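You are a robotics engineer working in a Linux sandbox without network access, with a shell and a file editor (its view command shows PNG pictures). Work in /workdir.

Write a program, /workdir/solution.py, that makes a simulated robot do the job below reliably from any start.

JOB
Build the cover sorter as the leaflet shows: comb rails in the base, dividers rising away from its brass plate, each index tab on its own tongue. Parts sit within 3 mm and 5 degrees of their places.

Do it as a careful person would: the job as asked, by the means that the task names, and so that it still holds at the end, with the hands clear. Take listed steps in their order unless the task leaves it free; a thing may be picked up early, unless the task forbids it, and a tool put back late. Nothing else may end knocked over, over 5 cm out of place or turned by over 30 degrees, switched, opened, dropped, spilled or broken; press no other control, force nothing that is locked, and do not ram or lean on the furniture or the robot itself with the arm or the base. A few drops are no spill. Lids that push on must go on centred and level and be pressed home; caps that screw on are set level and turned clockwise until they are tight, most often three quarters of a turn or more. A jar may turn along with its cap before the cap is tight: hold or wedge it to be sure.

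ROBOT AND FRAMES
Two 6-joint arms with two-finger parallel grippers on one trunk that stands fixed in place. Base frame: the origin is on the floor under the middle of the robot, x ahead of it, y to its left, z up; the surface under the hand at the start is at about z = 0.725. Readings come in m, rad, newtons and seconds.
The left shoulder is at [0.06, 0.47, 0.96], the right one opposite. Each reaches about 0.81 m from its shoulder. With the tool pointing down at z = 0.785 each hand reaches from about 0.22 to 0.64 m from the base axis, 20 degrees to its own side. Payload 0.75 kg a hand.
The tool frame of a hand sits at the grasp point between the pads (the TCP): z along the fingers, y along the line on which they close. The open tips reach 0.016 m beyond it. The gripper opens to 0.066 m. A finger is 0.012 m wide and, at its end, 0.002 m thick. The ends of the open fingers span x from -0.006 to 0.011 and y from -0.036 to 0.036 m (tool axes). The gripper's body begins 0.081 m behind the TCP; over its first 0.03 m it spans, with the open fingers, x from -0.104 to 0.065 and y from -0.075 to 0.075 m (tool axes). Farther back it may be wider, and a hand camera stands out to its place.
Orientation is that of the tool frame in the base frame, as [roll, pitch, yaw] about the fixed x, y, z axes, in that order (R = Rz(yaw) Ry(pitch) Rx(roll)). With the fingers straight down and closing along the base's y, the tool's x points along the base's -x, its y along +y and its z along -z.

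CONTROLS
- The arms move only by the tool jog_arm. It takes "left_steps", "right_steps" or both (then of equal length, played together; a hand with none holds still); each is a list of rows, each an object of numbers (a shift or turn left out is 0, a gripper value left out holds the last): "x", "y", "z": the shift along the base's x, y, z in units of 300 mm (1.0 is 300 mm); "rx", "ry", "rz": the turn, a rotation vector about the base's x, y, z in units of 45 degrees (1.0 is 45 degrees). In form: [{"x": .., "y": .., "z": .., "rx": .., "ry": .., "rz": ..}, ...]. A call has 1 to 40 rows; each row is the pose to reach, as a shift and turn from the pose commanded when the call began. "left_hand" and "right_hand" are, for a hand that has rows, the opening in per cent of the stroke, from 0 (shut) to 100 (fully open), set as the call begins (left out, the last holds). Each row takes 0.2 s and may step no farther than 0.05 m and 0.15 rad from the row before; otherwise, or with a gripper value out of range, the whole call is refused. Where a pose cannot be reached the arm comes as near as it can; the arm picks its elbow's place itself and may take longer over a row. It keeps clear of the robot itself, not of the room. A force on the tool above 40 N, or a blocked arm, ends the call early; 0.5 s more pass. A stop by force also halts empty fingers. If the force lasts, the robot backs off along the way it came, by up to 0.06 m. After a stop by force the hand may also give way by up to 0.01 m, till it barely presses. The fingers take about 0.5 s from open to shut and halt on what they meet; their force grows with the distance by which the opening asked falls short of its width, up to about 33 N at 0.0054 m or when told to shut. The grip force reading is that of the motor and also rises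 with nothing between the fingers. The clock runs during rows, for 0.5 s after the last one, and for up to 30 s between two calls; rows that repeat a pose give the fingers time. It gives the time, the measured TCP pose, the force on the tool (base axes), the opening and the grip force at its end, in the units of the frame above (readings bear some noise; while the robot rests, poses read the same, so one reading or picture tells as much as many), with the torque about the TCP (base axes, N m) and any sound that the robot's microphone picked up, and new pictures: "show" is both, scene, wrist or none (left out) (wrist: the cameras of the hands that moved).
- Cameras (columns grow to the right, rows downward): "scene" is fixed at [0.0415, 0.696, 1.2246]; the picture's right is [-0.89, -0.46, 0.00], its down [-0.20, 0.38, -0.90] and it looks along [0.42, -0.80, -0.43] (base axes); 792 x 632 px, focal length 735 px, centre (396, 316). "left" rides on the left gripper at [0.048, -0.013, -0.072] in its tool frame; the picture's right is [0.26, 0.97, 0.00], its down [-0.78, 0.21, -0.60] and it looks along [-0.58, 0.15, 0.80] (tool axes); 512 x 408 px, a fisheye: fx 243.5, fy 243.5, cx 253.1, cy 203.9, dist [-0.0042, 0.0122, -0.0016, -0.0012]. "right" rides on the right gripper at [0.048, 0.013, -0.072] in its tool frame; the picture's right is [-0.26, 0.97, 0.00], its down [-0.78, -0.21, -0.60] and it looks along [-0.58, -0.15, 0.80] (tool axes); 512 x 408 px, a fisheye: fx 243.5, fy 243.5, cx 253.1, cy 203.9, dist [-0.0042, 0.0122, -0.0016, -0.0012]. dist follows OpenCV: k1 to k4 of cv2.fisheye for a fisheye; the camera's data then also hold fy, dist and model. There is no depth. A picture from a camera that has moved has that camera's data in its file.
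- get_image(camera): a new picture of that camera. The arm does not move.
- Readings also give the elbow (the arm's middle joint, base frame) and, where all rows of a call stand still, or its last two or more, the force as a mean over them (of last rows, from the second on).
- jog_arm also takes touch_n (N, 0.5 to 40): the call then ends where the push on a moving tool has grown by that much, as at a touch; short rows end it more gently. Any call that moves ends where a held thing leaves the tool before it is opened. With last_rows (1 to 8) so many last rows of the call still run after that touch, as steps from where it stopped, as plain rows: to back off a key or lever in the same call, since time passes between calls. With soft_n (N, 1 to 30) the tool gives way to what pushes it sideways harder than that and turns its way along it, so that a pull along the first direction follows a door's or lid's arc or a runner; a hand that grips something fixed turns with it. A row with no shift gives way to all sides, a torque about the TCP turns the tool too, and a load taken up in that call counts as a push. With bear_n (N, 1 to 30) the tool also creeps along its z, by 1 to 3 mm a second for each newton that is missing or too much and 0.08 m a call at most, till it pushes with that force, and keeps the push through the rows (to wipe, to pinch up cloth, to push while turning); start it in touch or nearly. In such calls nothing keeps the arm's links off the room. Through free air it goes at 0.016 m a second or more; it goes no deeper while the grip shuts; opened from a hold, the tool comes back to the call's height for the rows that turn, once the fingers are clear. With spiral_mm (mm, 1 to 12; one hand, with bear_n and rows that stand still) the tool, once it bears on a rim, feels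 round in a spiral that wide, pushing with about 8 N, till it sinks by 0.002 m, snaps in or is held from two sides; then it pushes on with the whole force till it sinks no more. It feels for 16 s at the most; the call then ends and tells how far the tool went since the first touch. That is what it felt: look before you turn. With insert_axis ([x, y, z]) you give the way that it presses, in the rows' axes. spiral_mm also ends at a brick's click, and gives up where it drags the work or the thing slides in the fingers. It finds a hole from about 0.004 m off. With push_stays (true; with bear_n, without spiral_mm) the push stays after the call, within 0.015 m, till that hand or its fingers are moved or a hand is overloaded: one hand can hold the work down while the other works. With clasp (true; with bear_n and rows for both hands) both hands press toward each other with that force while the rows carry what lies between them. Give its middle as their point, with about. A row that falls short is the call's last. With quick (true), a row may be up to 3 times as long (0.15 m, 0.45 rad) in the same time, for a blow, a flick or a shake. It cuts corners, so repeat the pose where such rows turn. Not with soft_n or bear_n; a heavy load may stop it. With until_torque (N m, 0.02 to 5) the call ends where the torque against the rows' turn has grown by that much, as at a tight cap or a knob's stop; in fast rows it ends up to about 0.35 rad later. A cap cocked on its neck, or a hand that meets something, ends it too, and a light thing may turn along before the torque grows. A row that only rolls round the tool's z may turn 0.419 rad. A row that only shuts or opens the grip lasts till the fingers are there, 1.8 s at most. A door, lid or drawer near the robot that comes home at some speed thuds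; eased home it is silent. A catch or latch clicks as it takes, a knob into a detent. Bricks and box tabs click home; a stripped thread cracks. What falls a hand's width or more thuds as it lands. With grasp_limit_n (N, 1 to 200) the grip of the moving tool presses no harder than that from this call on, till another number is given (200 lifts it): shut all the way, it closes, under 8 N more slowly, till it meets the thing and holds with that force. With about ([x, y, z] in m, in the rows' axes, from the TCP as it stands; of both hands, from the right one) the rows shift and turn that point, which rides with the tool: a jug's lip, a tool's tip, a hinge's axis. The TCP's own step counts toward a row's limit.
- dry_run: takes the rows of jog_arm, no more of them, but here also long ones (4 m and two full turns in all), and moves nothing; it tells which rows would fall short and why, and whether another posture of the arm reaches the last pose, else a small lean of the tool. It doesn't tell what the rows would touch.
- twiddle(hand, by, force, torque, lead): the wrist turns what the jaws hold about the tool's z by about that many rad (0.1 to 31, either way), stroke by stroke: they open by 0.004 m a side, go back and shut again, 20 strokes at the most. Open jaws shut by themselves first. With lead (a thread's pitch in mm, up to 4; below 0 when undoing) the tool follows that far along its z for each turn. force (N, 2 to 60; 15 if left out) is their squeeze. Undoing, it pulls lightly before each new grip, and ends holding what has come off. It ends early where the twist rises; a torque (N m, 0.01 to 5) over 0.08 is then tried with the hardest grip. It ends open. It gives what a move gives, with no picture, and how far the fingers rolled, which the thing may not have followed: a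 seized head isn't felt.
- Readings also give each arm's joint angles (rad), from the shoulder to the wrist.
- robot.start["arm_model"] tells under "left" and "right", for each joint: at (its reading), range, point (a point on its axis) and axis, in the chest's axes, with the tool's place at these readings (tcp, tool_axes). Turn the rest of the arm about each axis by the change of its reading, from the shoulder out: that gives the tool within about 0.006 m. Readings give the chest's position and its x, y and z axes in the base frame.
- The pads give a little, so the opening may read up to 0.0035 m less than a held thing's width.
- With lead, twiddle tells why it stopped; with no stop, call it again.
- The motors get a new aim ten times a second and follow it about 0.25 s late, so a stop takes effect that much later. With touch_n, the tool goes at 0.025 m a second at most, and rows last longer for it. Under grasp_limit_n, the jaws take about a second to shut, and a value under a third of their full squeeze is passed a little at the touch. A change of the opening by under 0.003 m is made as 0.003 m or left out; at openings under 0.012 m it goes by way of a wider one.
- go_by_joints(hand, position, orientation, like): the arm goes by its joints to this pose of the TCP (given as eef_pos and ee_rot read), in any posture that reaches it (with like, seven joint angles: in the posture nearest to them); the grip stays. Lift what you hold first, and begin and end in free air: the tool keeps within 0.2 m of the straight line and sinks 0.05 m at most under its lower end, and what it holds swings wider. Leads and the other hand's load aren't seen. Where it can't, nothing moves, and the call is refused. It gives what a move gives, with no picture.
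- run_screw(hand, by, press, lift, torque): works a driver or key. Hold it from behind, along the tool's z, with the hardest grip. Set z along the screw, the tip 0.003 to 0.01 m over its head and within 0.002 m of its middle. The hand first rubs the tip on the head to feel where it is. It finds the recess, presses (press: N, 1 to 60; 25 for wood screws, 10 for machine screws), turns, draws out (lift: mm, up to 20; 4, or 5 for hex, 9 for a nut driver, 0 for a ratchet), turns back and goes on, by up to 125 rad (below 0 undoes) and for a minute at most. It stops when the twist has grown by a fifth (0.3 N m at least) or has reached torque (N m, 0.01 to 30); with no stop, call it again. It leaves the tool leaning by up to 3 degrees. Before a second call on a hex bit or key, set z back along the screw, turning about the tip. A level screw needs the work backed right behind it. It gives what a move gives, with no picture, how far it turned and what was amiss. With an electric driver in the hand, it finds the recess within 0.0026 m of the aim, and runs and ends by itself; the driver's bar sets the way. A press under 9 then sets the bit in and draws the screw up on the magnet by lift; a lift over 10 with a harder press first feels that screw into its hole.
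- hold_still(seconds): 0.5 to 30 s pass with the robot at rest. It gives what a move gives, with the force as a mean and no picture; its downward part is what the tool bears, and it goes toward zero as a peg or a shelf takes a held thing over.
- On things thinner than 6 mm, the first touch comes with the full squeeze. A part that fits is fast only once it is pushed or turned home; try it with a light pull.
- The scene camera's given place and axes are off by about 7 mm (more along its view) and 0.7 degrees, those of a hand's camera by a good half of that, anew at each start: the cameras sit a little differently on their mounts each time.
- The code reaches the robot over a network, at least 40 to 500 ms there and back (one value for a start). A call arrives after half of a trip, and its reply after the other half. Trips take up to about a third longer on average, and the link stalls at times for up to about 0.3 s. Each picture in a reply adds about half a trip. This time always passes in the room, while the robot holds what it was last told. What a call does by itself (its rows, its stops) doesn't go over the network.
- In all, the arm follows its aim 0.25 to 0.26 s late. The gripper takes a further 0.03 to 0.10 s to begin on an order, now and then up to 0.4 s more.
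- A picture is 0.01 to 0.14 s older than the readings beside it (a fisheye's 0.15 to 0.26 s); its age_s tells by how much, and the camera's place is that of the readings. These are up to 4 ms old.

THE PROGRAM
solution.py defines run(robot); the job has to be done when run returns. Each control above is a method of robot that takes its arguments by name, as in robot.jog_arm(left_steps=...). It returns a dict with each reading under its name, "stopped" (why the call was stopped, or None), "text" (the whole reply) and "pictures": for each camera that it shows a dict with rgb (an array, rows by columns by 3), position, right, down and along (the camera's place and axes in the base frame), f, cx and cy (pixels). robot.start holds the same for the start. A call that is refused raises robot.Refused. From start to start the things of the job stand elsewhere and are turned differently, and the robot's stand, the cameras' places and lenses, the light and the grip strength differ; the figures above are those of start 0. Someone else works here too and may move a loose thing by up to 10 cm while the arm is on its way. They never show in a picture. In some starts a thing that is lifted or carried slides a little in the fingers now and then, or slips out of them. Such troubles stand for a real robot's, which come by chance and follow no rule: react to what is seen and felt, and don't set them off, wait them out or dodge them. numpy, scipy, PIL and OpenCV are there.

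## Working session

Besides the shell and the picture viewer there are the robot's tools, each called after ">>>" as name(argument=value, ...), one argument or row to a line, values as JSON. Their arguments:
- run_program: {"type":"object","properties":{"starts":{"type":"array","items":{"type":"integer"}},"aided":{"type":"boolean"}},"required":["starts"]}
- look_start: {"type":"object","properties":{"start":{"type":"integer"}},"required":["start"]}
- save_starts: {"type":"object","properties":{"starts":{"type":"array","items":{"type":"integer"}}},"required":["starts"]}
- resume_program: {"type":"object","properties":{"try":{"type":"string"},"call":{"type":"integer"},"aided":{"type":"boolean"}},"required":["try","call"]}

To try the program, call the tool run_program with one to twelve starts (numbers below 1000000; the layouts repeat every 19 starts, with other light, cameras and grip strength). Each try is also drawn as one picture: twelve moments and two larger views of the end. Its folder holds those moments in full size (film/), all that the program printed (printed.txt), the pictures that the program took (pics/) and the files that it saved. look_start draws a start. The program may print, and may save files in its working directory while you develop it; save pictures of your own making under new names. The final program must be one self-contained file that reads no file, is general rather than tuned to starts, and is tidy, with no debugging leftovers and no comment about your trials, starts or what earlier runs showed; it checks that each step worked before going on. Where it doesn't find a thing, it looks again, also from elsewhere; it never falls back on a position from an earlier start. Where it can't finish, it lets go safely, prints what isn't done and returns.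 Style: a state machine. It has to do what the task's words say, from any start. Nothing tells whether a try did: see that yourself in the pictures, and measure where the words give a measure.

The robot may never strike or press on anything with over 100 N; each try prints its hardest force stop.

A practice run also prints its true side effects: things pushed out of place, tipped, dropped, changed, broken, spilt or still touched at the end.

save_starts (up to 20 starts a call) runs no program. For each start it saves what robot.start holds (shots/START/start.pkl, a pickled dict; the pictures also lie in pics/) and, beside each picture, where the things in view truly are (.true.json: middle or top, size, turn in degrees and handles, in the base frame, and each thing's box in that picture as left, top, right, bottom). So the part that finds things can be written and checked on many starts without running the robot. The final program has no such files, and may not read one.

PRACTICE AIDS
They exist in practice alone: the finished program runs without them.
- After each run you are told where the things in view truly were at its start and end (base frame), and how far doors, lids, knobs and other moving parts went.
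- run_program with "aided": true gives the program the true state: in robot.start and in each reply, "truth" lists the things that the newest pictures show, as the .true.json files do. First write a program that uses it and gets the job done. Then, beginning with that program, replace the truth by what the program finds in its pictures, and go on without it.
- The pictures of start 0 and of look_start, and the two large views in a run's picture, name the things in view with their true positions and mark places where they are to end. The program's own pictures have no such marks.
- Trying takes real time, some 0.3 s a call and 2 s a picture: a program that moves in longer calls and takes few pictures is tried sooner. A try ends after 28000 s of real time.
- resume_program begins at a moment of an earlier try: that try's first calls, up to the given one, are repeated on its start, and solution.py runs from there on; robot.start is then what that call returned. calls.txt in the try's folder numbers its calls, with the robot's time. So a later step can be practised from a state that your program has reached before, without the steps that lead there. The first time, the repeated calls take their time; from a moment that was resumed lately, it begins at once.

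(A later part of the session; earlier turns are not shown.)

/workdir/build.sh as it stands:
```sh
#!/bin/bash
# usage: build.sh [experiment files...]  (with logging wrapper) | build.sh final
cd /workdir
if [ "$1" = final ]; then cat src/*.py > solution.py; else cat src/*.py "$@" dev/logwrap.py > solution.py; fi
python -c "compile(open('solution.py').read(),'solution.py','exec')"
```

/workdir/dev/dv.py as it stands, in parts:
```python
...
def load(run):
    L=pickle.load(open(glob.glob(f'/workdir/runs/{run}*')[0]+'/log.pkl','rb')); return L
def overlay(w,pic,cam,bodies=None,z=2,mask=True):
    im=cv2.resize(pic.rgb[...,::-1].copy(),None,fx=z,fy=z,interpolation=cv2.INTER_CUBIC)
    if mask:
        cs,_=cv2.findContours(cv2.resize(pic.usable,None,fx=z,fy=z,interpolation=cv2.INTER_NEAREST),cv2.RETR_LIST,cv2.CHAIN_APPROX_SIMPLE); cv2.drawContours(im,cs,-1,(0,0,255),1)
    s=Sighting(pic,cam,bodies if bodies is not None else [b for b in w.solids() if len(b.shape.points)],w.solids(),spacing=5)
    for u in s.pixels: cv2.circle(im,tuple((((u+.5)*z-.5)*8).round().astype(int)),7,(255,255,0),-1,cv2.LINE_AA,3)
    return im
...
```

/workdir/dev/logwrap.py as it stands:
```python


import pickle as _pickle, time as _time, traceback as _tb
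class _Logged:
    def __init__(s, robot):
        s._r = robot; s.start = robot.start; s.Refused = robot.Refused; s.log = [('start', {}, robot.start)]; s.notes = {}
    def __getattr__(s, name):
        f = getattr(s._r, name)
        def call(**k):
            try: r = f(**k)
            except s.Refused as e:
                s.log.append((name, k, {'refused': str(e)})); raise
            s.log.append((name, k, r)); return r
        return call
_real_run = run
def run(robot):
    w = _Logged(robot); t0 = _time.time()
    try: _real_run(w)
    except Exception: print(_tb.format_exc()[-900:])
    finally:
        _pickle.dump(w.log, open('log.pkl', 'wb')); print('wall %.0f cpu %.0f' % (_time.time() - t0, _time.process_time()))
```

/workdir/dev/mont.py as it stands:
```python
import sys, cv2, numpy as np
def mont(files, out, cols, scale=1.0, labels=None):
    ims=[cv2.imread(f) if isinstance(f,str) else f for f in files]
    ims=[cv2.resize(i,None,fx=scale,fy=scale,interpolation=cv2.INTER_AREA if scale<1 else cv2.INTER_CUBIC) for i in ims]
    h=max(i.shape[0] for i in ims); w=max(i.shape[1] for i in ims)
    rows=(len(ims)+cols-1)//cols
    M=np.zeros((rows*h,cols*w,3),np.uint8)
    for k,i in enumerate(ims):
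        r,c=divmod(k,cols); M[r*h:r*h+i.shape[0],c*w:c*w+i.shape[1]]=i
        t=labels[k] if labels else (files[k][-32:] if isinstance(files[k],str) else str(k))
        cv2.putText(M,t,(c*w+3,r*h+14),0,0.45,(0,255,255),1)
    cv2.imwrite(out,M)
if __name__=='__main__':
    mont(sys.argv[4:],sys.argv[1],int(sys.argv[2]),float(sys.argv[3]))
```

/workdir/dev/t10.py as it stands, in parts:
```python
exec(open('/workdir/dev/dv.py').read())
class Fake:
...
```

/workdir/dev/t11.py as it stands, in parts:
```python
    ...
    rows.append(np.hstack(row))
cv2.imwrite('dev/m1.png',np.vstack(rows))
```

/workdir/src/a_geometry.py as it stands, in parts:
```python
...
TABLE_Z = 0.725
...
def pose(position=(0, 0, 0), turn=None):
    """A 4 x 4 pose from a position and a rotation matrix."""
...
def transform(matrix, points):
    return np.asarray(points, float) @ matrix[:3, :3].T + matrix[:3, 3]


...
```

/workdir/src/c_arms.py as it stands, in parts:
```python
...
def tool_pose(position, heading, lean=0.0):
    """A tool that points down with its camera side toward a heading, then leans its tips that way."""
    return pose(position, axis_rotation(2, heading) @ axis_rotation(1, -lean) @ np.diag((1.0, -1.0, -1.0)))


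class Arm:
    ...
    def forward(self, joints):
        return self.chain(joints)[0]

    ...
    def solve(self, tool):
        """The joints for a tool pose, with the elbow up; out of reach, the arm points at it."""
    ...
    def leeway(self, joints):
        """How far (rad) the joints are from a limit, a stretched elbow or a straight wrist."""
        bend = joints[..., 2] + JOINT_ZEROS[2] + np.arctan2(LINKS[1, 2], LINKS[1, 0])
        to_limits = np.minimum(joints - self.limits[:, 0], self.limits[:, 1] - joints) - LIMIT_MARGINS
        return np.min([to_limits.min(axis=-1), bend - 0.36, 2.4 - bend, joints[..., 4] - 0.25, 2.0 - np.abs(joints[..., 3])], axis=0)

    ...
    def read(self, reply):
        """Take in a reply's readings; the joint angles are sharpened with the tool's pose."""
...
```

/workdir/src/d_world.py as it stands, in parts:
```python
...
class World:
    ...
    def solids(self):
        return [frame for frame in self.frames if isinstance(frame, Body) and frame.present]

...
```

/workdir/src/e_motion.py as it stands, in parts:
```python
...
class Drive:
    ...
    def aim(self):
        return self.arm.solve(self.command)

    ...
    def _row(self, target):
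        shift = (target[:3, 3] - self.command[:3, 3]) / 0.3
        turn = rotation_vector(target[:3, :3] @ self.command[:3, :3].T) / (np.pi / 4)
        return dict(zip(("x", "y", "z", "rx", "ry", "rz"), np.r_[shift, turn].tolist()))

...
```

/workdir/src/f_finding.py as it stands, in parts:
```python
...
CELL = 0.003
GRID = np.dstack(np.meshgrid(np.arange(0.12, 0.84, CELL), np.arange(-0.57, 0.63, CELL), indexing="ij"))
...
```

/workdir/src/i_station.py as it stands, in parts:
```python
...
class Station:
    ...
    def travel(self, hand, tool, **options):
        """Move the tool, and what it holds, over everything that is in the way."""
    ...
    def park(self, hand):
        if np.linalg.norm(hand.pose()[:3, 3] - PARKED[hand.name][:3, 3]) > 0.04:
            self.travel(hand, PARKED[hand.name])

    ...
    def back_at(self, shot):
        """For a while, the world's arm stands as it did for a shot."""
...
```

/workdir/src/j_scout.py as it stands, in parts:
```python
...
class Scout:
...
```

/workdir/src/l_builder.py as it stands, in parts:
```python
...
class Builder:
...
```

```bash
cd /workdir && cat runs/011_start7/trace.txt | grep -v "  fit" | cut -c1-150
```

```text
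26 103 SURVEY -> CHOOSE base [484.9 -4.8 724.9] -83.6
26 103 CHOOSE -> APPROACH green tab left grip 35 cost 0.1 home False goal [450.0 345.0 725.0] 180
34 127 APPROACH -> GRASP tool off [0.8 0.1 1.0] [1.2 1.4 1.4] w 26.0
35 129 GRASP -> LIFT tool off [0.7 0.0 0.9] [0.0 1.1 0.0] w 10.9
37 132 LIFT -> CARRY tool off [0.6 -0.1 0.9] [0.8 0.1 -0.2] w 10.9
39 141 CARRY -> SEAT tool off [1.0 -0.1 0.3] [1.2 -7.3 -0.3] w 10.9
40 143    look ->  [-0.8 -2.0 21.8 21.8] yaw -1.4 sd [0.5 0.6 0.4 3.4 5.7 4.0]
41 145    bring  [0.0 0.0 5.0] got [-0.3 0.7 5.3 5.3] rot [0.4 2.0 -0.4]
42 147    steady [0.0 0.0 2.3] got [0.0 0.6 2.5 2.5] rot [0.8 3.1 -0.3]
43 148    steady [0.0 0.0 -0.7] got [0.1 0.5 0.0 0.0] rot [-0.4 -1.2 -0.1]
44 150    steady [0.0 0.0 -3.0] got [-0.2 0.4 0.0 0.0] rot [0.1 -0.8 -0.6]
44 150 SEAT -> RELEASE 
48 157 RELEASE -> CHOOSE 
48 157 CHOOSE -> APPROACH base left grip 85 cost 0.0 home False goal [364.9 30.5 725.0] -89
54 177 APPROACH -> GRASP tool off [-1.1 -0.4 1.4] [4.0 -3.4 2.0] w 16.9
55 179 GRASP -> DRAW tool off [-1.1 -0.5 1.1] [5.5 -4.2 0.7] w 13.3
59 186    base [466.3 4.4 725.0] -83.6 hand [448.3 101.6 754.3] w 13.5
63 192    base [443.0 8.5 724.9] -84.6 hand [426.8 106.1 754.6] w 13.5
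67 199    base [421.9 14.9 724.7] -85.8 hand [408.4 112.9 754.8] w 13.5
71 205    base [401.0 21.3 724.7] -86.5 hand [388.8 119.6 754.9] w 13.5
75 212    base [378.5 28.4 724.7] -87.5 hand [368.2 126.8 754.9] w 13.5
79 218    base [368.0 31.1 724.8] -87.8 hand [357.5 129.4 755.0] w 13.5
81 221    base [368.1 31.2 724.9] -87.8 hand [357.4 129.5 754.9] w 13.3
84 227 DRAW -> CHOOSE base [367.7 30.9 725.0] -87.7
84 227 CHOOSE -> APPROACH comb rail left grip 90 cost 0.2 home True goal [371.2 -57.0 737.1] 2
92 251 APPROACH -> GRASP tool off [-0.1 0.2 0.8] [0.9 -0.9 -2.5] w 18.2
93 253 GRASP -> LIFT tool off [0.1 -0.0 1.3] [0.0 -0.5 -0.1] w 5.2
95 256 LIFT -> CARRY tool off [0.1 -0.2 1.1] [2.3 3.3 -2.8] w 5.2
98 269 CARRY -> SEAT tool off [0.1 -0.2 1.0] [4.0 1.8 -2.8] w 5.2
99 271    bring  [-3.0 -0.0 16.0] got [-4.0 -1.2 14.1 22.6] rot [1.5 -2.9 -2.8]
100 273    bring  [-3.0 -0.0 16.0] got [-4.9 2.4 12.2 22.5] rot [8.2 6.7 0.5]
101 274    bring  [-3.0 -0.0 16.0] got [-3.3 0.7 15.4 24.7] rot [2.6 1.7 -0.9]
102 275    look ->  [-3.1 0.7 14.9 23.2] yaw -1.8 sd [0.4 0.1 0.3 2.0 5.7 1.4]
103 277    bring  [-3.0 -0.0 10.0] got [-3.6 -1.0 11.4 20.2] rot [-5.0 -0.9 0.9]
104 278    bring  [-3.0 -0.0 10.0] got [-4.9 0.1 7.8 17.7] rot [-1.1 4.6 2.9]
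105 280    bring  [-3.0 -0.0 10.0] got [-2.2 -1.8 11.9 21.0] rot [-3.2 0.4 -0.3]
106 281    bring  [-3.0 -0.0 10.0] got [-2.3 -1.6 12.2 21.3] rot [-3.5 0.4 0.5]
107 282    bring  [-3.0 -0.0 10.0] got [-4.0 -0.2 7.6 17.3] rot [1.5 3.5 -3.6]
108 284    bring  [-3.0 -0.0 10.0] got [-3.0 -0.3 9.7 18.0] rot [0.6 -3.6 -1.6]
109 285    steady [-3.0 -0.0 5.7] got [-3.7 -3.3 8.4 17.1] rot [-12.7 -1.2 -3.7]
110 287    steady [-3.0 -0.0 2.0] got [-2.1 -0.3 2.5 10.4] rot [3.6 -5.6 -2.8]
111 288    look ->  [-0.6 -1.5 7.0 6.1] yaw -14.3 sd [0.6 0.4 0.6 4.8 9.3 2.3]
112 290    bring  [-2.0 -0.0 13.0] got [-2.8 0.7 8.7 17.8] rot [2.1 0.8 -2.4]
113 292    look ->  [-2.8 -0.3 9.3 18.7] yaw -2.9 sd [0.5 0.2 0.5 2.5 8.7 1.9]
114 294    steady [-3.0 -0.5 5.3] got [-3.0 -1.0 7.9 16.3] rot [3.3 -2.7 -1.8]
115 295    steady [-3.0 -0.5 2.0] got [-4.7 -0.6 -0.2 9.2] rot [1.8 2.2 -0.6]
116 296    look ->  [-4.9 -0.5 -1.0 9.0] yaw -0.7 sd [0.5 0.1 0.4 2.3 7.0 1.6]
117 299    steady [0.5 -0.0 1.0] got [-0.2 -0.8 0.5 9.8] rot [-0.6 1.8 -2.9]
118 301    steady [2.0 -0.0 1.0] got [0.7 -0.6 0.8 9.9] rot [-0.7 0.5 -2.4]
119 302    steady [1.0 -0.0 -1.0] got [0.6 -0.5 -0.7 6.6] rot [0.5 1.5 -2.4]
120 304    steady [1.0 -0.0 -1.0] got [0.3 -0.4 -3.1 0.3] rot [-0.8 1.9 -2.9]
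121 305    steady [1.0 -0.0 -2.0] got [0.5 -0.1 -1.0 -0.3] rot [1.4 3.6 -0.3]
122 306    steady [1.0 -0.0 -2.0] got [1.1 -0.4 -1.1 -2.4] rot [-4.5 -6.8 0.1]
123 307    look ->  [0.9 0.2 -1.0 -1.4] yaw 1.8 sd [0.5 0.1 0.4 2.4 6.4 1.6]
123 307 SEAT -> RELEASE 
127 315 RELEASE -> CHOOSE rest [0.2 -0.2 -0.2] [8.8 -0.0 1.2]
127 315 CHOOSE -> APPROACH comb rail left grip 89 cost 0.1 home True goal [364.1 118.3 736.5] 2
134 333 APPROACH -> GRASP tool off [0.6 -0.0 -1.1] [-1.9 -2.4 2.8] w 20.0
135 335 GRASP -> LIFT tool off [0.9 0.0 -0.8] [-0.0 -1.1 0.1] w 5.2
137 338 LIFT -> CARRY tool off [0.9 -0.1 -1.1] [4.2 2.3 1.6] w 5.2
140 351 CARRY -> SEAT tool off [0.8 -0.2 -1.0] [3.6 1.1 1.2] w 5.2
141 353    bring  [-3.0 -0.0 16.0] got [-2.8 -1.0 17.3 26.0] rot [-3.2 -1.5 -0.3]
142 354    bring  [-3.0 -0.0 16.0] got [-3.1 -0.9 16.8 26.3] rot [-3.5 2.7 -0.5]
143 355    look ->  [-2.9 -1.4 16.2 25.6] yaw -2.8 sd [0.3 0.1 0.3 1.8 5.7 1.5]
144 357    bring  [-3.0 -0.0 10.0] got [-2.7 -1.4 10.9 20.0] rot [-3.2 0.5 -2.6]
145 358    bring  [-3.0 -0.0 10.0] got [-2.5 -0.8 10.8 19.4] rot [-1.9 -1.7 0.1]
146 360    bring  [-3.0 -0.0 10.0] got [-3.0 -0.3 9.8 18.7] rot [0.1 -0.5 -0.5]
147 361    steady [-3.0 -0.0 5.8] got [-3.1 0.5 7.1 16.2] rot [3.7 0.9 -1.3]
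148 363    steady [-3.0 -0.0 2.0] got [-2.7 0.6 0.9 9.1] rot [-1.4 -4.3 3.1]
149 364    look ->  [-3.1 0.6 0.8 8.5] yaw 2.3 sd [0.3 0.1 0.3 1.7 5.9 1.5]
150 367    steady [0.5 -0.0 1.0] got [-0.3 0.5 0.4 9.2] rot [2.8 -1.1 0.5]
151 368    steady [2.0 -0.0 1.0] got [0.2 -0.2 0.4 9.9] rot [2.2 2.7 2.7]
152 370    steady [1.0 -0.0 -1.0] got [0.5 -0.3 -0.1 7.0] rot [-0.9 0.6 1.1]
153 371    steady [1.0 -0.0 -1.0] got [0.5 -0.1 -0.5 2.8] rot [-3.8 1.3 2.6]
154 373    steady [1.0 -0.0 -2.0] got [0.9 -0.5 -0.4 -0.1] rot [0.8 1.3 0.2]
155 374    steady [1.0 -0.0 -2.0] got [1.1 -1.3 -0.1 -0.7] rot [-2.1 -3.2 -2.7]
156 375    look ->  [0.5 -1.1 0.2 -0.2] yaw -1.2 sd [0.3 0.1 0.3 1.7 5.9 1.5]
156 375 SEAT -> RELEASE 
160 382 RELEASE -> CHOOSE rest [0.4 -0.2 -0.2] [11.2 -0.0 1.1]
160 382 CHOOSE -> APPROACH divider 7 right grip 147 cost 0.1 home True goal [452.7 31.8 744.8] -88
167 405 APPROACH -> GRASP tool off [-0.6 -0.7 0.6] [7.6 -0.3 -0.3] w 19.2
168 407 GRASP -> LIFT tool off [-0.3 -0.0 0.5] [0.2 -1.0 -0.1] w 4.2
170 411 LIFT -> CARRY tool off [-0.1 -0.0 1.1] [4.0 -0.1 -2.7] w 4.2
172 418 CARRY -> SEAT tool off [0.3 0.0 1.2] [2.7 -2.7 -2.2] w 4.2
173 420    bring  [-0.0 0.0 48.0] got [2.2 2.8 55.8 54.5] rot [7.6 7.8 -1.5]
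174 422    bring  [-0.0 0.0 48.0] got [0.3 -0.8 45.8 45.9] rot [-0.6 -0.1 4.7]
175 423    bring  [-0.0 0.0 48.0] got [-0.8 0.1 44.9 45.7] rot [-1.4 -4.1 -1.2]
176 424    bring  [-0.0 0.0 48.0] got [-0.9 -0.4 45.4 46.2] rot [-0.9 -4.6 -0.2]
177 425    bring  [-0.0 0.0 48.0] got [-0.6 -0.1 47.1 47.8] rot [0.1 -3.9 0.7]
178 426    look ->  [-0.4 0.0 48.8 48.5] yaw 1.2 sd [0.7 0.2 0.7 2.0 6.5 1.6]
179 428    bring  [-0.0 -0.0 43.0] got [0.2 1.1 41.3 40.9] rot [3.9 2.3 -4.2]
180 430    bring  [-0.0 -0.0 43.0] got [-0.8 -1.7 39.9 40.6] rot [-2.1 -4.0 4.5]
181 431    bring  [-0.0 -0.0 43.0] got [0.7 0.0 44.5 44.5] rot [-1.1 -0.3 -0.7]
182 432    bring  [-0.0 -0.0 43.0] got [1.0 0.7 45.0 44.8] rot [1.3 1.3 0.2]
183 433    bring  [-0.0 -0.0 43.0] got [0.9 1.0 45.5 45.3] rot [2.4 1.5 -0.0]
184 435    bring  [-0.0 -0.0 43.0] got [0.8 1.2 45.7 45.6] rot [3.4 1.1 -0.1]
185 436    steady [-0.0 -0.0 41.7] got [-1.4 -0.2 38.8 39.3] rot [-0.2 -2.9 0.5]
186 438    steady [-0.0 -0.0 37.7] got [-1.5 -0.8 33.0 33.9] rot [-4.9 -4.9 1.1]
187 439    steady [-0.0 -0.0 33.7] got [-0.5 -0.6 33.4 33.8] rot [-3.7 -2.2 0.8]
188 440    steady [-0.0 -0.0 33.0] got [0.4 1.0 34.6 34.4] rot [0.6 1.5 -1.5]
189 442    steady [-0.0 -0.0 30.6] got [0.1 0.5 27.5 27.1] rot [2.5 2.4 -2.5]
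190 443    steady [-0.0 -0.0 26.6] got [0.4 -0.4 27.0 26.5] rot [1.2 2.7 0.7]
191 445    steady [-0.0 -0.0 24.0] got [-0.6 -1.3 21.3 22.1] rot [-4.9 -4.2 1.5]
192 446    look ->  [-0.3 -1.5 20.7 21.7] yaw 0.8 sd [0.7 0.2 0.6 1.9 6.5 1.6]
193 447    bring  [-0.0 0.0 23.0] got [-1.1 -1.7 18.4 19.1] rot [-4.4 -4.4 2.8]
194 449    bring  [-0.0 0.0 23.0] got [-1.4 0.0 19.4 20.5] rot [-1.8 -6.4 -1.9]
195 450    bring  [-0.0 0.0 23.0] got [0.2 1.2 21.1 21.2] rot [4.6 -1.0 1.4]
196 452    bring  [-0.0 0.0 23.0] got [0.0 1.2 22.0 21.8] rot [1.0 1.0 -1.2]
197 453    bring  [-0.0 0.0 23.0] got [-0.7 0.2 22.2 22.4] rot [-1.8 -1.0 -0.2]
198 454    bring  [-0.0 0.0 23.0] got [-0.6 0.3 22.6 22.7] rot [-1.2 -0.6 -0.2]
199 456    steady [-0.0 0.0 18.6] got [-0.3 0.9 19.9 19.8] rot [4.2 0.7 1.8]
200 458    steady [-0.0 0.0 14.6] got [-0.3 -0.9 12.1 12.9] rot [1.0 -4.1 3.0]
201 459    steady [-0.0 0.0 13.0] got [0.2 -0.2 10.4 10.3] rot [0.1 0.3 -1.4]
202 460    steady [-0.0 0.0 6.4] got [0.5 0.4 8.3 7.7] rot [-1.0 3.6 -0.3]
203 462    steady [-0.0 0.0 2.4] got [-1.1 -0.4 0.4 0.5] rot [-3.2 -0.4 -0.6]
204 463    steady [-0.0 0.0 -1.6] got [-0.6 -0.0 -0.1 -0.2] rot [-2.8 0.1 -0.2]
205 465    steady [-0.0 0.0 -3.0] got [0.3 1.4 -0.2 -0.3] rot [0.9 0.6 0.7]
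206 466    look ->  [-0.3 0.8 -0.2 -2.0] yaw 0.6 sd [0.6 0.2 0.6 1.8 6.6 1.7]
206 466 SEAT -> RELEASE 
210 473 RELEASE -> CHOOSE rest [-0.2 0.2 0.0] [-3.6 -0.0 3.7]
210 473 CHOOSE -> APPROACH divider 6 right grip 145 cost 1.2 home True goal [425.5 33.1 744.7] -88
216 488 APPROACH -> GRASP tool off [0.2 0.4 -0.2] [-2.4 2.9 2.9] w 19.0
217 490 GRASP -> LIFT tool off [-0.0 0.0 -0.0] [-0.1 2.1 0.0] w 4.2
219 494 LIFT -> CARRY tool off [0.4 0.0 0.1] [-5.0 -0.2 -1.7] w 4.2
221 503 CARRY -> SEAT tool off [-0.1 0.0 0.0] [-4.2 2.2 -1.4] w 4.2
222 505    bring  [-0.0 0.0 48.0] got [0.9 1.8 51.8 51.3] rot [-0.8 2.7 -0.4]
223 506    bring  [-0.0 0.0 48.0] got [-1.1 -0.0 44.8 45.4] rot [0.9 -3.6 3.1]
224 508    bring  [-0.0 0.0 48.0] got [-0.1 -1.0 45.5 45.9] rot [0.3 -2.3 3.1]
225 509    bring  [-0.0 0.0 48.0] got [1.4 0.5 49.5 48.6] rot [4.2 4.8 0.1]
226 510    bring  [-0.0 0.0 48.0] got [1.8 1.7 47.1 47.0] rot [-2.0 0.4 -2.0]
227 512    bring  [-0.0 0.0 48.0] got [0.3 0.1 47.4 47.8] rot [-3.4 -1.9 -1.9]
228 513    look ->  [0.1 0.2 47.6 47.9] yaw -2.7 sd [0.7 0.2 0.6 1.8 6.4 1.5]
229 514    bring  [-0.0 0.0 43.0] got [0.5 1.5 44.4 44.1] rot [0.7 1.8 -4.0]
230 516    bring  [-0.0 0.0 43.0] got [-0.5 0.1 43.5 43.9] rot [-2.1 -2.1 -1.1]
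231 517    bring  [-0.0 0.0 43.0] got [-0.1 -0.6 44.1 44.4] rot [-1.5 -1.8 0.4]
232 518    bring  [-0.0 0.0 43.0] got [0.1 -0.6 44.5 44.7] rot [-1.0 -1.4 0.9]
233 520    bring  [-0.0 0.0 43.0] got [0.8 -0.9 43.5 43.3] rot [-0.7 1.2 1.3]
234 521    bring  [-0.0 0.0 43.0] got [-0.4 0.3 43.4 43.1] rot [-1.1 1.9 1.0]
235 522    steady [-0.0 0.0 39.4] got [-1.5 -0.1 38.1 39.1] rot [0.7 -5.7 0.2]
236 524    steady [-0.0 0.0 35.4] got [1.3 1.5 33.2 33.0] rot [2.4 0.9 -1.8]
237 525    steady [-0.0 0.0 33.0] got [-1.6 -3.4 28.0 28.9] rot [-9.0 -5.5 2.0]
238 527    steady [-0.0 0.0 24.0] got [0.7 -0.2 24.2 23.9] rot [-0.4 1.7 0.3]
239 528    look ->  [0.7 -1.0 23.7 23.3] yaw 1.4 sd [0.7 0.2 0.6 1.8 6.4 1.5]
240 530    bring  [-0.0 -0.0 23.0] got [-0.1 -0.4 21.8 21.7] rot [-4.3 0.7 -0.2]
241 531    steady [-0.0 -0.0 17.8] got [-1.2 0.3 14.8 15.1] rot [1.6 -1.9 -2.4]
242 532    steady [-0.0 -0.0 13.8] got [-1.3 -0.7 12.5 13.4] rot [-0.8 -4.9 0.5]
243 534    steady [-0.0 -0.0 13.0] got [1.1 0.5 12.6 12.1] rot [0.7 2.9 0.9]
244 535    steady [-0.0 -0.0 8.6] got [-1.0 -1.7 5.2 6.2] rot [-6.1 -5.6 2.9]
245 537    steady [-0.0 -0.0 4.6] got [-1.1 -1.5 1.1 1.1] rot [-0.8 -0.3 3.4]
246 538    steady [-0.0 -0.0 0.6] got [-1.2 -1.1 -0.2 0.5] rot [-2.7 -4.0 0.5]
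247 540    steady [-0.0 -0.0 -3.0] got [0.2 1.2 -0.0 -0.4] rot [3.0 1.9 -2.1]
248 541    look ->  [0.7 1.0 -0.3 -1.3] yaw -2.4 sd [0.7 0.1 0.6 1.7 6.6 1.5]
248 541 SEAT -> RELEASE 
252 548 RELEASE -> CHOOSE rest [0.2 0.2 0.1] [-4.5 -0.0 -1.2]
252 548 CHOOSE -> APPROACH divider 5 right grip 107 cost 1.2 home True goal [397.6 31.9 744.6] -88
```

```bash
cd /workdir && python - <<'E'
import pickle
for s in (4,6):
    L=pickle.load(open(f'runs/011_start{s}/log.pkl','rb'))
    print(L[-1][2]['text'][:900]); print(len(L[-1][1].get('left_steps',[])))
E
tail -15 runs/011_start6/trace.txt | cut -c1-150; grep -v "  fit" runs/011_start4/trace.txt
```

```text
clock: 156.8
left_eef_pos: [0.3318, -0.1308, 0.8193]
left_ee_rot: [-3.112, -0.717, -0.398]
left_wrist_force: [0.9, -1.0, 1.2]
left_torque: [0.06, -0.03, 0.05]
left_grip_width: 0.0051
left_grip_force: 33.2
left_joint angles: [1.309, 1.04, 0.0, 0.838, -0.728, 0.941, -1.874]
left_elbow: [0.1349, 0.1911, 1.0599]
left hand out of reach, approached as far as the arm can: row 20 (row 20: the arm would meet the robot's body; short by 0.011 m and 0.0 rad)
right_eef_pos: [0.3333, -0.3892, 1.0486]
right_ee_rot: [3.13, 0.036, -3.126]
right_wrist_force: [0.9, 0.1, 0.8]
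right_torque: [0.03, 0.03, -0.02]
right_grip_width: 0.0182
right_grip_force: 0.0
right_joint angles: [0.286, -0.269, 0.0, 1.895, 0.003, 1.478, 0.269]
right_elbow: [0.039, -0.4761, 1.2648]
left joints allow a turn about the tool's z of: [1.047, -4.887]
chest position: [-0.0001, -0.0001, 0.9601]
chest axes: [[1.0, 0.0, 0.0], [0.0, 1.0, 0
21
clock: 197.8
left_eef_pos: [0.3222, -0.1012, 0.7832]
left_ee_rot: [-3.102, -0.466, -0.119]
left_wrist_force: [0.2, -0.9, 10.9]
left_torque: [0.11, 1.55, -0.15]
left_grip_width: 0.0053
left_grip_force: 28.1
left_joint angles: [1.278, 1.175, 0.0, 0.593, -0.468, 1.248, -1.852]
left_elbow: [0.1471, 0.183, 1.0211]
left hand out of reach, approached as far as the arm can: row 2 (row 2: the arm would meet the robot's body; short by 0.004 m and 0.0 rad)
right_eef_pos: [0.3318, -0.3882, 1.0527]
right_ee_rot: [3.141, 0.049, -3.088]
right_wrist_force: [-0.6, 0.2, 0.0]
right_torque: [0.02, 0.0, -0.01]
right_grip_width: 0.0661
right_grip_force: 0.0
right_joint angles: [0.3, -0.279, 0.0, 1.892, -0.012, 1.482, 0.248]
right_elbow: [0.0361, -0.4779, 1.2651]
left joints allow a turn about the tool's z of: [1.222, 0.0]
chest position: [0.0, 0.0001, 0.96]
chest axes: [[1.0, 0.0, 0.0001], [0.0, 1.0, -0.0001]
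4
70 182       fit rail:83/155
70 182 CARRY -> SEAT tool off [0.8 -0.3 1.1] [0.3 2.9 -5.6] w 5.3
71 184    bring  [-3.0 0.0 16.0] got [-3.2 -0.7 14.8 23.4] rot [4.5 -1.9 -6.0]
72 185       fit base:88/160 drack:97/36 rail:76/154 d1:90/107 d2:87/116 d3:92/40 d5:80/58 d7:81/11
72 185    look ->  [-3.2 -0.9 14.7 23.4] yaw -5.9 sd [0.4 0.2 0.6 2.2 7.5 1.8]
73 187    bring  [-3.0 -0.0 10.0] got [-3.4 -0.4 8.8 18.0] rot [-5.0 0.8 1.8]
74 188    steady [-3.0 -0.0 4.8] got [-3.9 0.4 3.1 12.2] rot [5.2 0.7 -2.9]
75 189    steady [-3.0 -0.0 2.0] got [-2.1 -0.2 0.1 9.2] rot [0.1 0.5 3.9]
76 190       fit base:99/105 drack:100/34 rail:77/119 d1:93/97 d2:80/117 d3:89/34 d5:88/51
76 190    look ->  [-1.7 -0.3 0.0 8.7] yaw 4.7 sd [0.5 0.1 0.5 2.2 7.0 1.6]
77 192    steady [0.5 -0.0 1.0] got [0.3 -0.6 1.0 9.7] rot [0.8 -1.4 -2.1]
78 193    steady [2.0 -0.0 1.0] got [-0.6 -0.1 -5.0 3.9] rot [-0.4 -0.6 -5.0]
79 194    steady [1.0 -0.0 -1.0] got [-0.4 2.4 -3.9 4.4] rot [5.8 6.4 4.3]
80 196    steady [1.0 -0.0 -1.0] got [0.7 0.9 -2.4 1.7] rot [-0.4 6.0 0.8]
81 197    steady [1.0 -0.0 -2.0] got [2.6 0.1 1.4 1.9] rot [-1.0 2.4 -1.0]
20 43 SURVEY -> CHOOSE base [458.6 -46.8 725.0] -97.1
20 43 CHOOSE -> APPROACH base right grip 238 cost 0.0 home False goal [383.6 -46.8 725.0] -109
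26 85 APPROACH -> GRASP tool off [0.8 -0.5 0.9] [2.5 -0.7 -1.1] w 17.9
27 87 GRASP -> DRAW tool off [1.1 -0.7 1.1] [2.9 -0.3 0.8] w 13.4
31 93    base [437.8 -47.1 724.8] -101.8 hand [418.7 -143.4 754.5] w 13.4
35 100    base [415.9 -48.1 724.6] -104.7 hand [391.7 -143.4 754.4] w 13.4
39 107    base [391.3 -47.8 724.8] -108.1 hand [362.7 -142.0 754.7] w 13.4
43 112    base [384.7 -47.6 724.7] -109.3 hand [353.4 -140.9 754.9] w 13.4
45 115    base [385.1 -48.1 724.6] -109.3 hand [353.0 -141.1 754.8] w 13.4
48 121 DRAW -> CHOOSE base [385.2 -47.4 724.4] -109.5
48 121 CHOOSE -> APPROACH comb rail left grip 150 cost 0.7 home True goal [355.8 -130.4 736.1] 160
57 146 APPROACH -> GRASP tool off [-1.2 -1.2 0.0] [3.7 -4.8 -2.4] w 19.8
58 148 GRASP -> LIFT tool off [-1.0 -0.0 0.2] [0.1 -3.8 -0.1] w 5.1
60 152 LIFT -> CARRY tool off [-0.9 -0.1 0.0] [11.4 -7.0 -3.8] w 5.1
```

```bash
cd /workdir && cat > dev/e9.py <<'E'


def run(robot):
    st=Station(robot); L,R=st.hands; st.park(R); st.travel(L,tool_pose((.42,.1,.95),np.radians(-60),.2))
    rng=np.random.default_rng(1); rec=[]; a=L.arm
    while len(rec)<220:
        y=rng.uniform(-.22,.25); z=rng.uniform(.75,1.05) if rng.random()<.3 else rng.uniform(.75,.9); hd=rng.uniform(-np.pi,np.pi); ln=np.radians(rng.uniform(-55,55))
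        xs=np.linspace(.42,.13,37); T=np.array([tool_pose((x,y,z),hd,ln) for x in xs]); q=a.solve(T); ok=a.leeway(q)>0
        if ok.sum()<15 or not ok[-12:].any(): continue
        i=np.argmax(ok); j=i+np.argmin(np.r_[ok[i:],False]); T=T[i:j]
        if len(T)<12 or T[-1,0,3]>.26: continue
        q0=L.drive.aim(); way=a.forward(np.linspace(q0,q[i],4)[1:-1])
        rows=[L.drive._row(t) for t in list(way)+list(T)]
        try: r=robot.dry_run(left_steps=rows); rec.append((T,r['text']))
        except robot.Refused as e: rec.append((T,'REFUSED '+str(e)))
    import pickle; pickle.dump(rec,open('rec.pkl','wb'))
E
./build.sh dev/e9.py; tail -30 runs/011_start1/trace.txt | cut -c1-170
cat > dev/replay.py <<'E'
# offline replay of a logged run with the current sources: exec after dv.py
class EndOfLog(Exception): pass
class Replay:
    class Refused(Exception): pass
    def __init__(s,L,stop=None): s.L=L; s.start=L[0][2]; s.log=[L[0]]; s.stop=stop or len(L)
    def __getattr__(s,name):
        def call(**k):
            if len(s.log)>=s.stop: raise EndOfLog()
            e=s.L[len(s.log)]
            if e[0]!=name or ('show' in e[1])!=('show' in k): raise EndOfLog('diverged at %d: %s vs %s'%(len(s.log),e[0],name))
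            s.log.append(e)
            if 'refused' in e[2]: raise s.Refused(e[2]['refused'])
            return e[2]
        return call
def replay(run,stop=None):
    L=load(run); b=Builder(Replay(L,stop))
    try: b.run()
    except (EndOfLog,Trouble) as e: print('ended',repr(e),len(b.station.robot.log)-1)
    return b,L
E
cat > dev/t12.py <<'E'
exec(open('/workdir/dev/dv.py').read()); exec(open('/workdir/dev/replay.py').read())
oy=Scout._yellowness; S=[]
def y(s,shots,side):
    r=oy(s,shots,side); print(len(shots),side,np.round(r,2),[np.round(oy(s,[h],side),2).tolist() for h in shots if oy(s,[h],side)[1]>0]); S[:]=shots; return r
Scout._yellowness=y
b,L=replay('011_start1'); ims=[]
for shot in S[:2]+S[8:]:
    with b.station.back_at(shot): ims.append(overlay(b.world,shot.picture,shot.hand.camera,[b.kit.base],z=1))
cv2.imwrite('dev/m1.png',np.hstack(ims))
E
OMP_NUM_THREADS=1 python dev/t12.py
```

```text
20 44       fit base:100/189
20 44       fit base:100/184
20 44       fit base:100/150
20 44       fit base:83/123
20 44       fit base:100/47
20 44       fit base:98/69
20 44       fit base:73/45
20 44       fit 
20 44       fit base:100/189 railR:78/78 rail:89/105 rail:91/99 red:86/15 yellow:100/11 green:86/15 blue:100/16
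20 44       fit base:100/185 railR:96/83 rail:80/102 rail:90/102 red:100/15 yellow:90/11 green:93/15 blue:100/15 purple:100/16
20 44       fit base:100/47 railR:100/29 rail:88/51 rail:100/45 orange:100/15 yellow:80/15 green:100/15
20 44       fit yellow:100/15 green:100/19
20 44       fit railR:100/41 rail:92/80 rail:95/111 red:80/15 orange:100/15 yellow:93/15 green:100/18 purple:82/23
20 44       fit base:100/150 railR:92/38 drack:84/58 rail:74/54 rail:80/77 d1:78/73 d2:71/85 d3:86/82 d4:91/72 d5:89/86 d6:85/60 d7:93/93
20 44       fit base:83/123 drack:95/20 d1:100/50 d2:84/22 d3:96/89 d4:99/57 d5:98/107 d6:100/65 d7:95/114
20 44       fit base:71/45 drack:73/54 d1:95/67 d2:96/76 d3:81/72 d4:93/73 d5:83/85 d6:95/99 d7:91/100
8 -1 [0.   2.01] [[0.0, 1.3], [0.0, 1.53]]
8 1 [0.02 1.25] [[0.02, 1.25]]
8 -1 [0.   2.01] [[0.0, 1.3], [0.0, 1.53]]
8 1 [0.02 1.25] [[0.02, 1.25]]
8 -1 [0.   2.01] [[0.0, 1.3], [0.0, 1.53]]
8 1 [0.02 1.25] [[0.02, 1.25]]
8 -1 [0.   2.01] [[0.0, 1.3], [0.0, 1.53]]
8 1 [0.02 1.25] [[0.02, 1.25]]
8 -1 [0.   2.01] [[0.0, 1.3], [0.0, 1.53]]
8 1 [0.02 1.25] [[0.02, 1.25]]
ended Trouble('the brass plate is not found') 20
```

>>> run_program(
  starts=[0],
  aided=true,
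)

```text
start 0: the program ran to its end; ended at 61 s after 224 calls; force stops 0; side effects: none; picture: runs/012_start0/film.png
truly, at the start (base frame, m): sorter base middle [0.415, -0.059, 0.735], turned -89.0 degrees; comb rail middle [0.401, 0.192, 0.759], turned -9.0 degrees; comb rail middle [0.394, 0.148, 0.759], turned -9.0 degrees; plywood divider middle [0.357, -0.297, 0.763], turned -99.0 degrees; plywood divider middle [0.32, -0.29, 0.773], turned -99.0 degrees; red index tab middle [0.488, 0.318, 0.738], turned -101.0 degrees; plywood divider middle [0.432, -0.309, 0.779], turned -99.0 degrees; orange index tab middle [0.596, 0.209, 0.738], turned -3.0 degrees; plywood divider middle [0.507, -0.321, 0.784], turned -99.0 degrees; yellow index tab middle [0.434, 0.309, 0.738], turned -25.0 degrees; plywood divider middle [0.395, -0.303, 0.79], turned -99.0 degrees; green index tab middle [0.55, 0.218, 0.738], turned 109.0 degrees; plywood divider middle [0.545, -0.327, 0.795], turned -99.0 degrees; blue index tab middle [0.67, 0.256, 0.738], turned -137.0 degrees; plywood divider middle [0.47, -0.315, 0.801], turned -99.0 degrees; purple index tab middle [0.564, 0.072, 0.738], turned 156.0 degrees
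truly, at the end (base frame, m): sorter base middle [0.415, -0.059, 0.735], turned -89.0 degrees; comb rail middle [0.401, 0.192, 0.759], turned -9.0 degrees; comb rail middle [0.394, 0.148, 0.759], turned -9.0 degrees; plywood divider middle [0.357, -0.297, 0.763], turned -99.0 degrees; plywood divider middle [0.32, -0.29, 0.773], turned -99.0 degrees; red index tab middle [0.488, 0.318, 0.738], turned -101.0 degrees; plywood divider middle [0.432, -0.309, 0.779], turned -99.0 degrees; orange index tab middle [0.596, 0.209, 0.738], turned -3.0 degrees; plywood divider middle [0.507, -0.321, 0.784], turned -99.0 degrees; yellow index tab middle [0.434, 0.309, 0.738], turned -25.0 degrees; plywood divider middle [0.395, -0.303, 0.79], turned -99.0 degrees; green index tab middle [0.55, 0.218, 0.738], turned 109.0 degrees; plywood divider middle [0.545, -0.327, 0.795], turned -99.0 degrees; blue index tab middle [0.67, 0.256, 0.738], turned -137.0 degrees; plywood divider middle [0.47, -0.315, 0.801], turned -99.0 degrees; purple index tab middle [0.564, 0.072, 0.738], turned 156.0 degrees
wall 170 cpu 2
```

View /workdir/dev/m1.png

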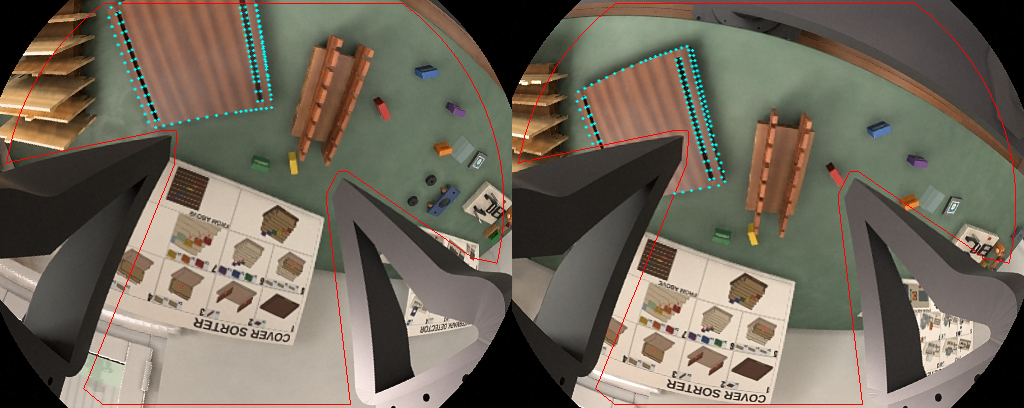

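```bash
cd /workdir && cat > dev/t13.py <<'E'
exec(open('/workdir/dev/dv.py').read()); exec(open('/workdir/dev/replay.py').read())
ims=[]
for run in sys.argv[1:]:
    b,L=replay(run,21); t=b.planner.tabletop
    im=cv2.applyColorMap(np.clip((t.heights-TABLE_Z)/.28*255,0,255).astype(np.uint8),cv2.COLORMAP_JET); im[t.room>0]=np.clip(t.room[t.room>0]*2000+60,0,255)[:,None]
    for body in b.world.solids():
        for p in transform(body.pose(),body.shape.points[::6]): i,j=np.rint((p[:2]-GRID[0,0])/CELL).astype(int); im[i,j]=(0,200,0)
    ims.append(cv2.resize(im[::-1,::-1],None,fx=2,fy=2,interpolation=0)); print(t.edge)
cv2.imwrite('dev/m1.png',np.vstack([np.hstack(ims[:2]),np.hstack(ims[2:])]))
E
OMP_NUM_THREADS=1 python dev/t13.py 011_start1 011_start4 011_start6 011_start7; python - <<'E'
import pickle
R=pickle.load(open('/workdir/runs/012_start0/rec.pkl','rb'))
for T,t in R[:8]: print(len(T),t[:420].replace('\n',' | '),'\n')
E
```

```text
ended Trouble('the brass plate is not found') 20
0.19200000000000006
ended EndOfLog() 20
0.2340000000000001
ended EndOfLog() 20
0.19200000000000006
ended EndOfLog() 20
0.2460000000000001
37 left hand would fall short: row 23, 24, 25, 26, 27, 28, 29, 30, 31, 32, 33, 34, 35, 36, 37, 38, 39 (row 23: the arm would meet the robot's body; short by 0.008 m and 0.0 rad; no clear posture reaches the last pose from here) 

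22 left hand would fall short: row 2, 3, 4, 5, 6, 7, 8, 9, 10, 11, 12, 13, 14, 15, 16, 17, 18, 19, 20, 21, 22, 23, 24 (row 2: joint 6 at its end (1 is at the shoulder); short by 0.053 m and 3.002 rad; no clear posture reaches the last pose from here) 

17 every row is in reach 

29 every row is in reach 

37 left hand would fall short: row 29, 30, 31, 32, 33, 34, 35, 36, 37, 38, 39 (row 29: the arm would meet the robot's body; short by 0.008 m and 0.0 rad; no clear posture reaches the last pose from here) 

27 left hand would fall short: row 3, 4, 5, 6, 7, 8, 9, 10, 11, 12, 13, 14, 15, 16, 17, 18, 19, 20, 21, 22, 23, 24, 25, 26, 27, 28, 29 (row 3: joint 6 at its end (1 is at the shoulder); short by 0.023 m and 2.845 rad; another posture of the arm reaches the last pose) 

33 left hand would fall short: row 2, 3, 4, 5, 6, 7, 8, 9, 10, 11, 12, 13, 14, 15, 16, 17, 18, 19, 20, 21, 22, 23, 24, 25, 26, 27, 28, 29, 30, 31, 32, 33, 34, 35 (row 2: joint 6 at its end (1 is at the shoulder); short by 0.024 m and 2.478 rad; another posture of the arm reaches the last pose) 

27 left hand would fall short: row 29 (row 29: the arm would meet the robot's body; short by 0.01 m and 0.0 rad; no clear posture reaches the last pose from here; it does with the tool turned by [-0.035, 0.419, -0.314] rad about the base axes) 
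```

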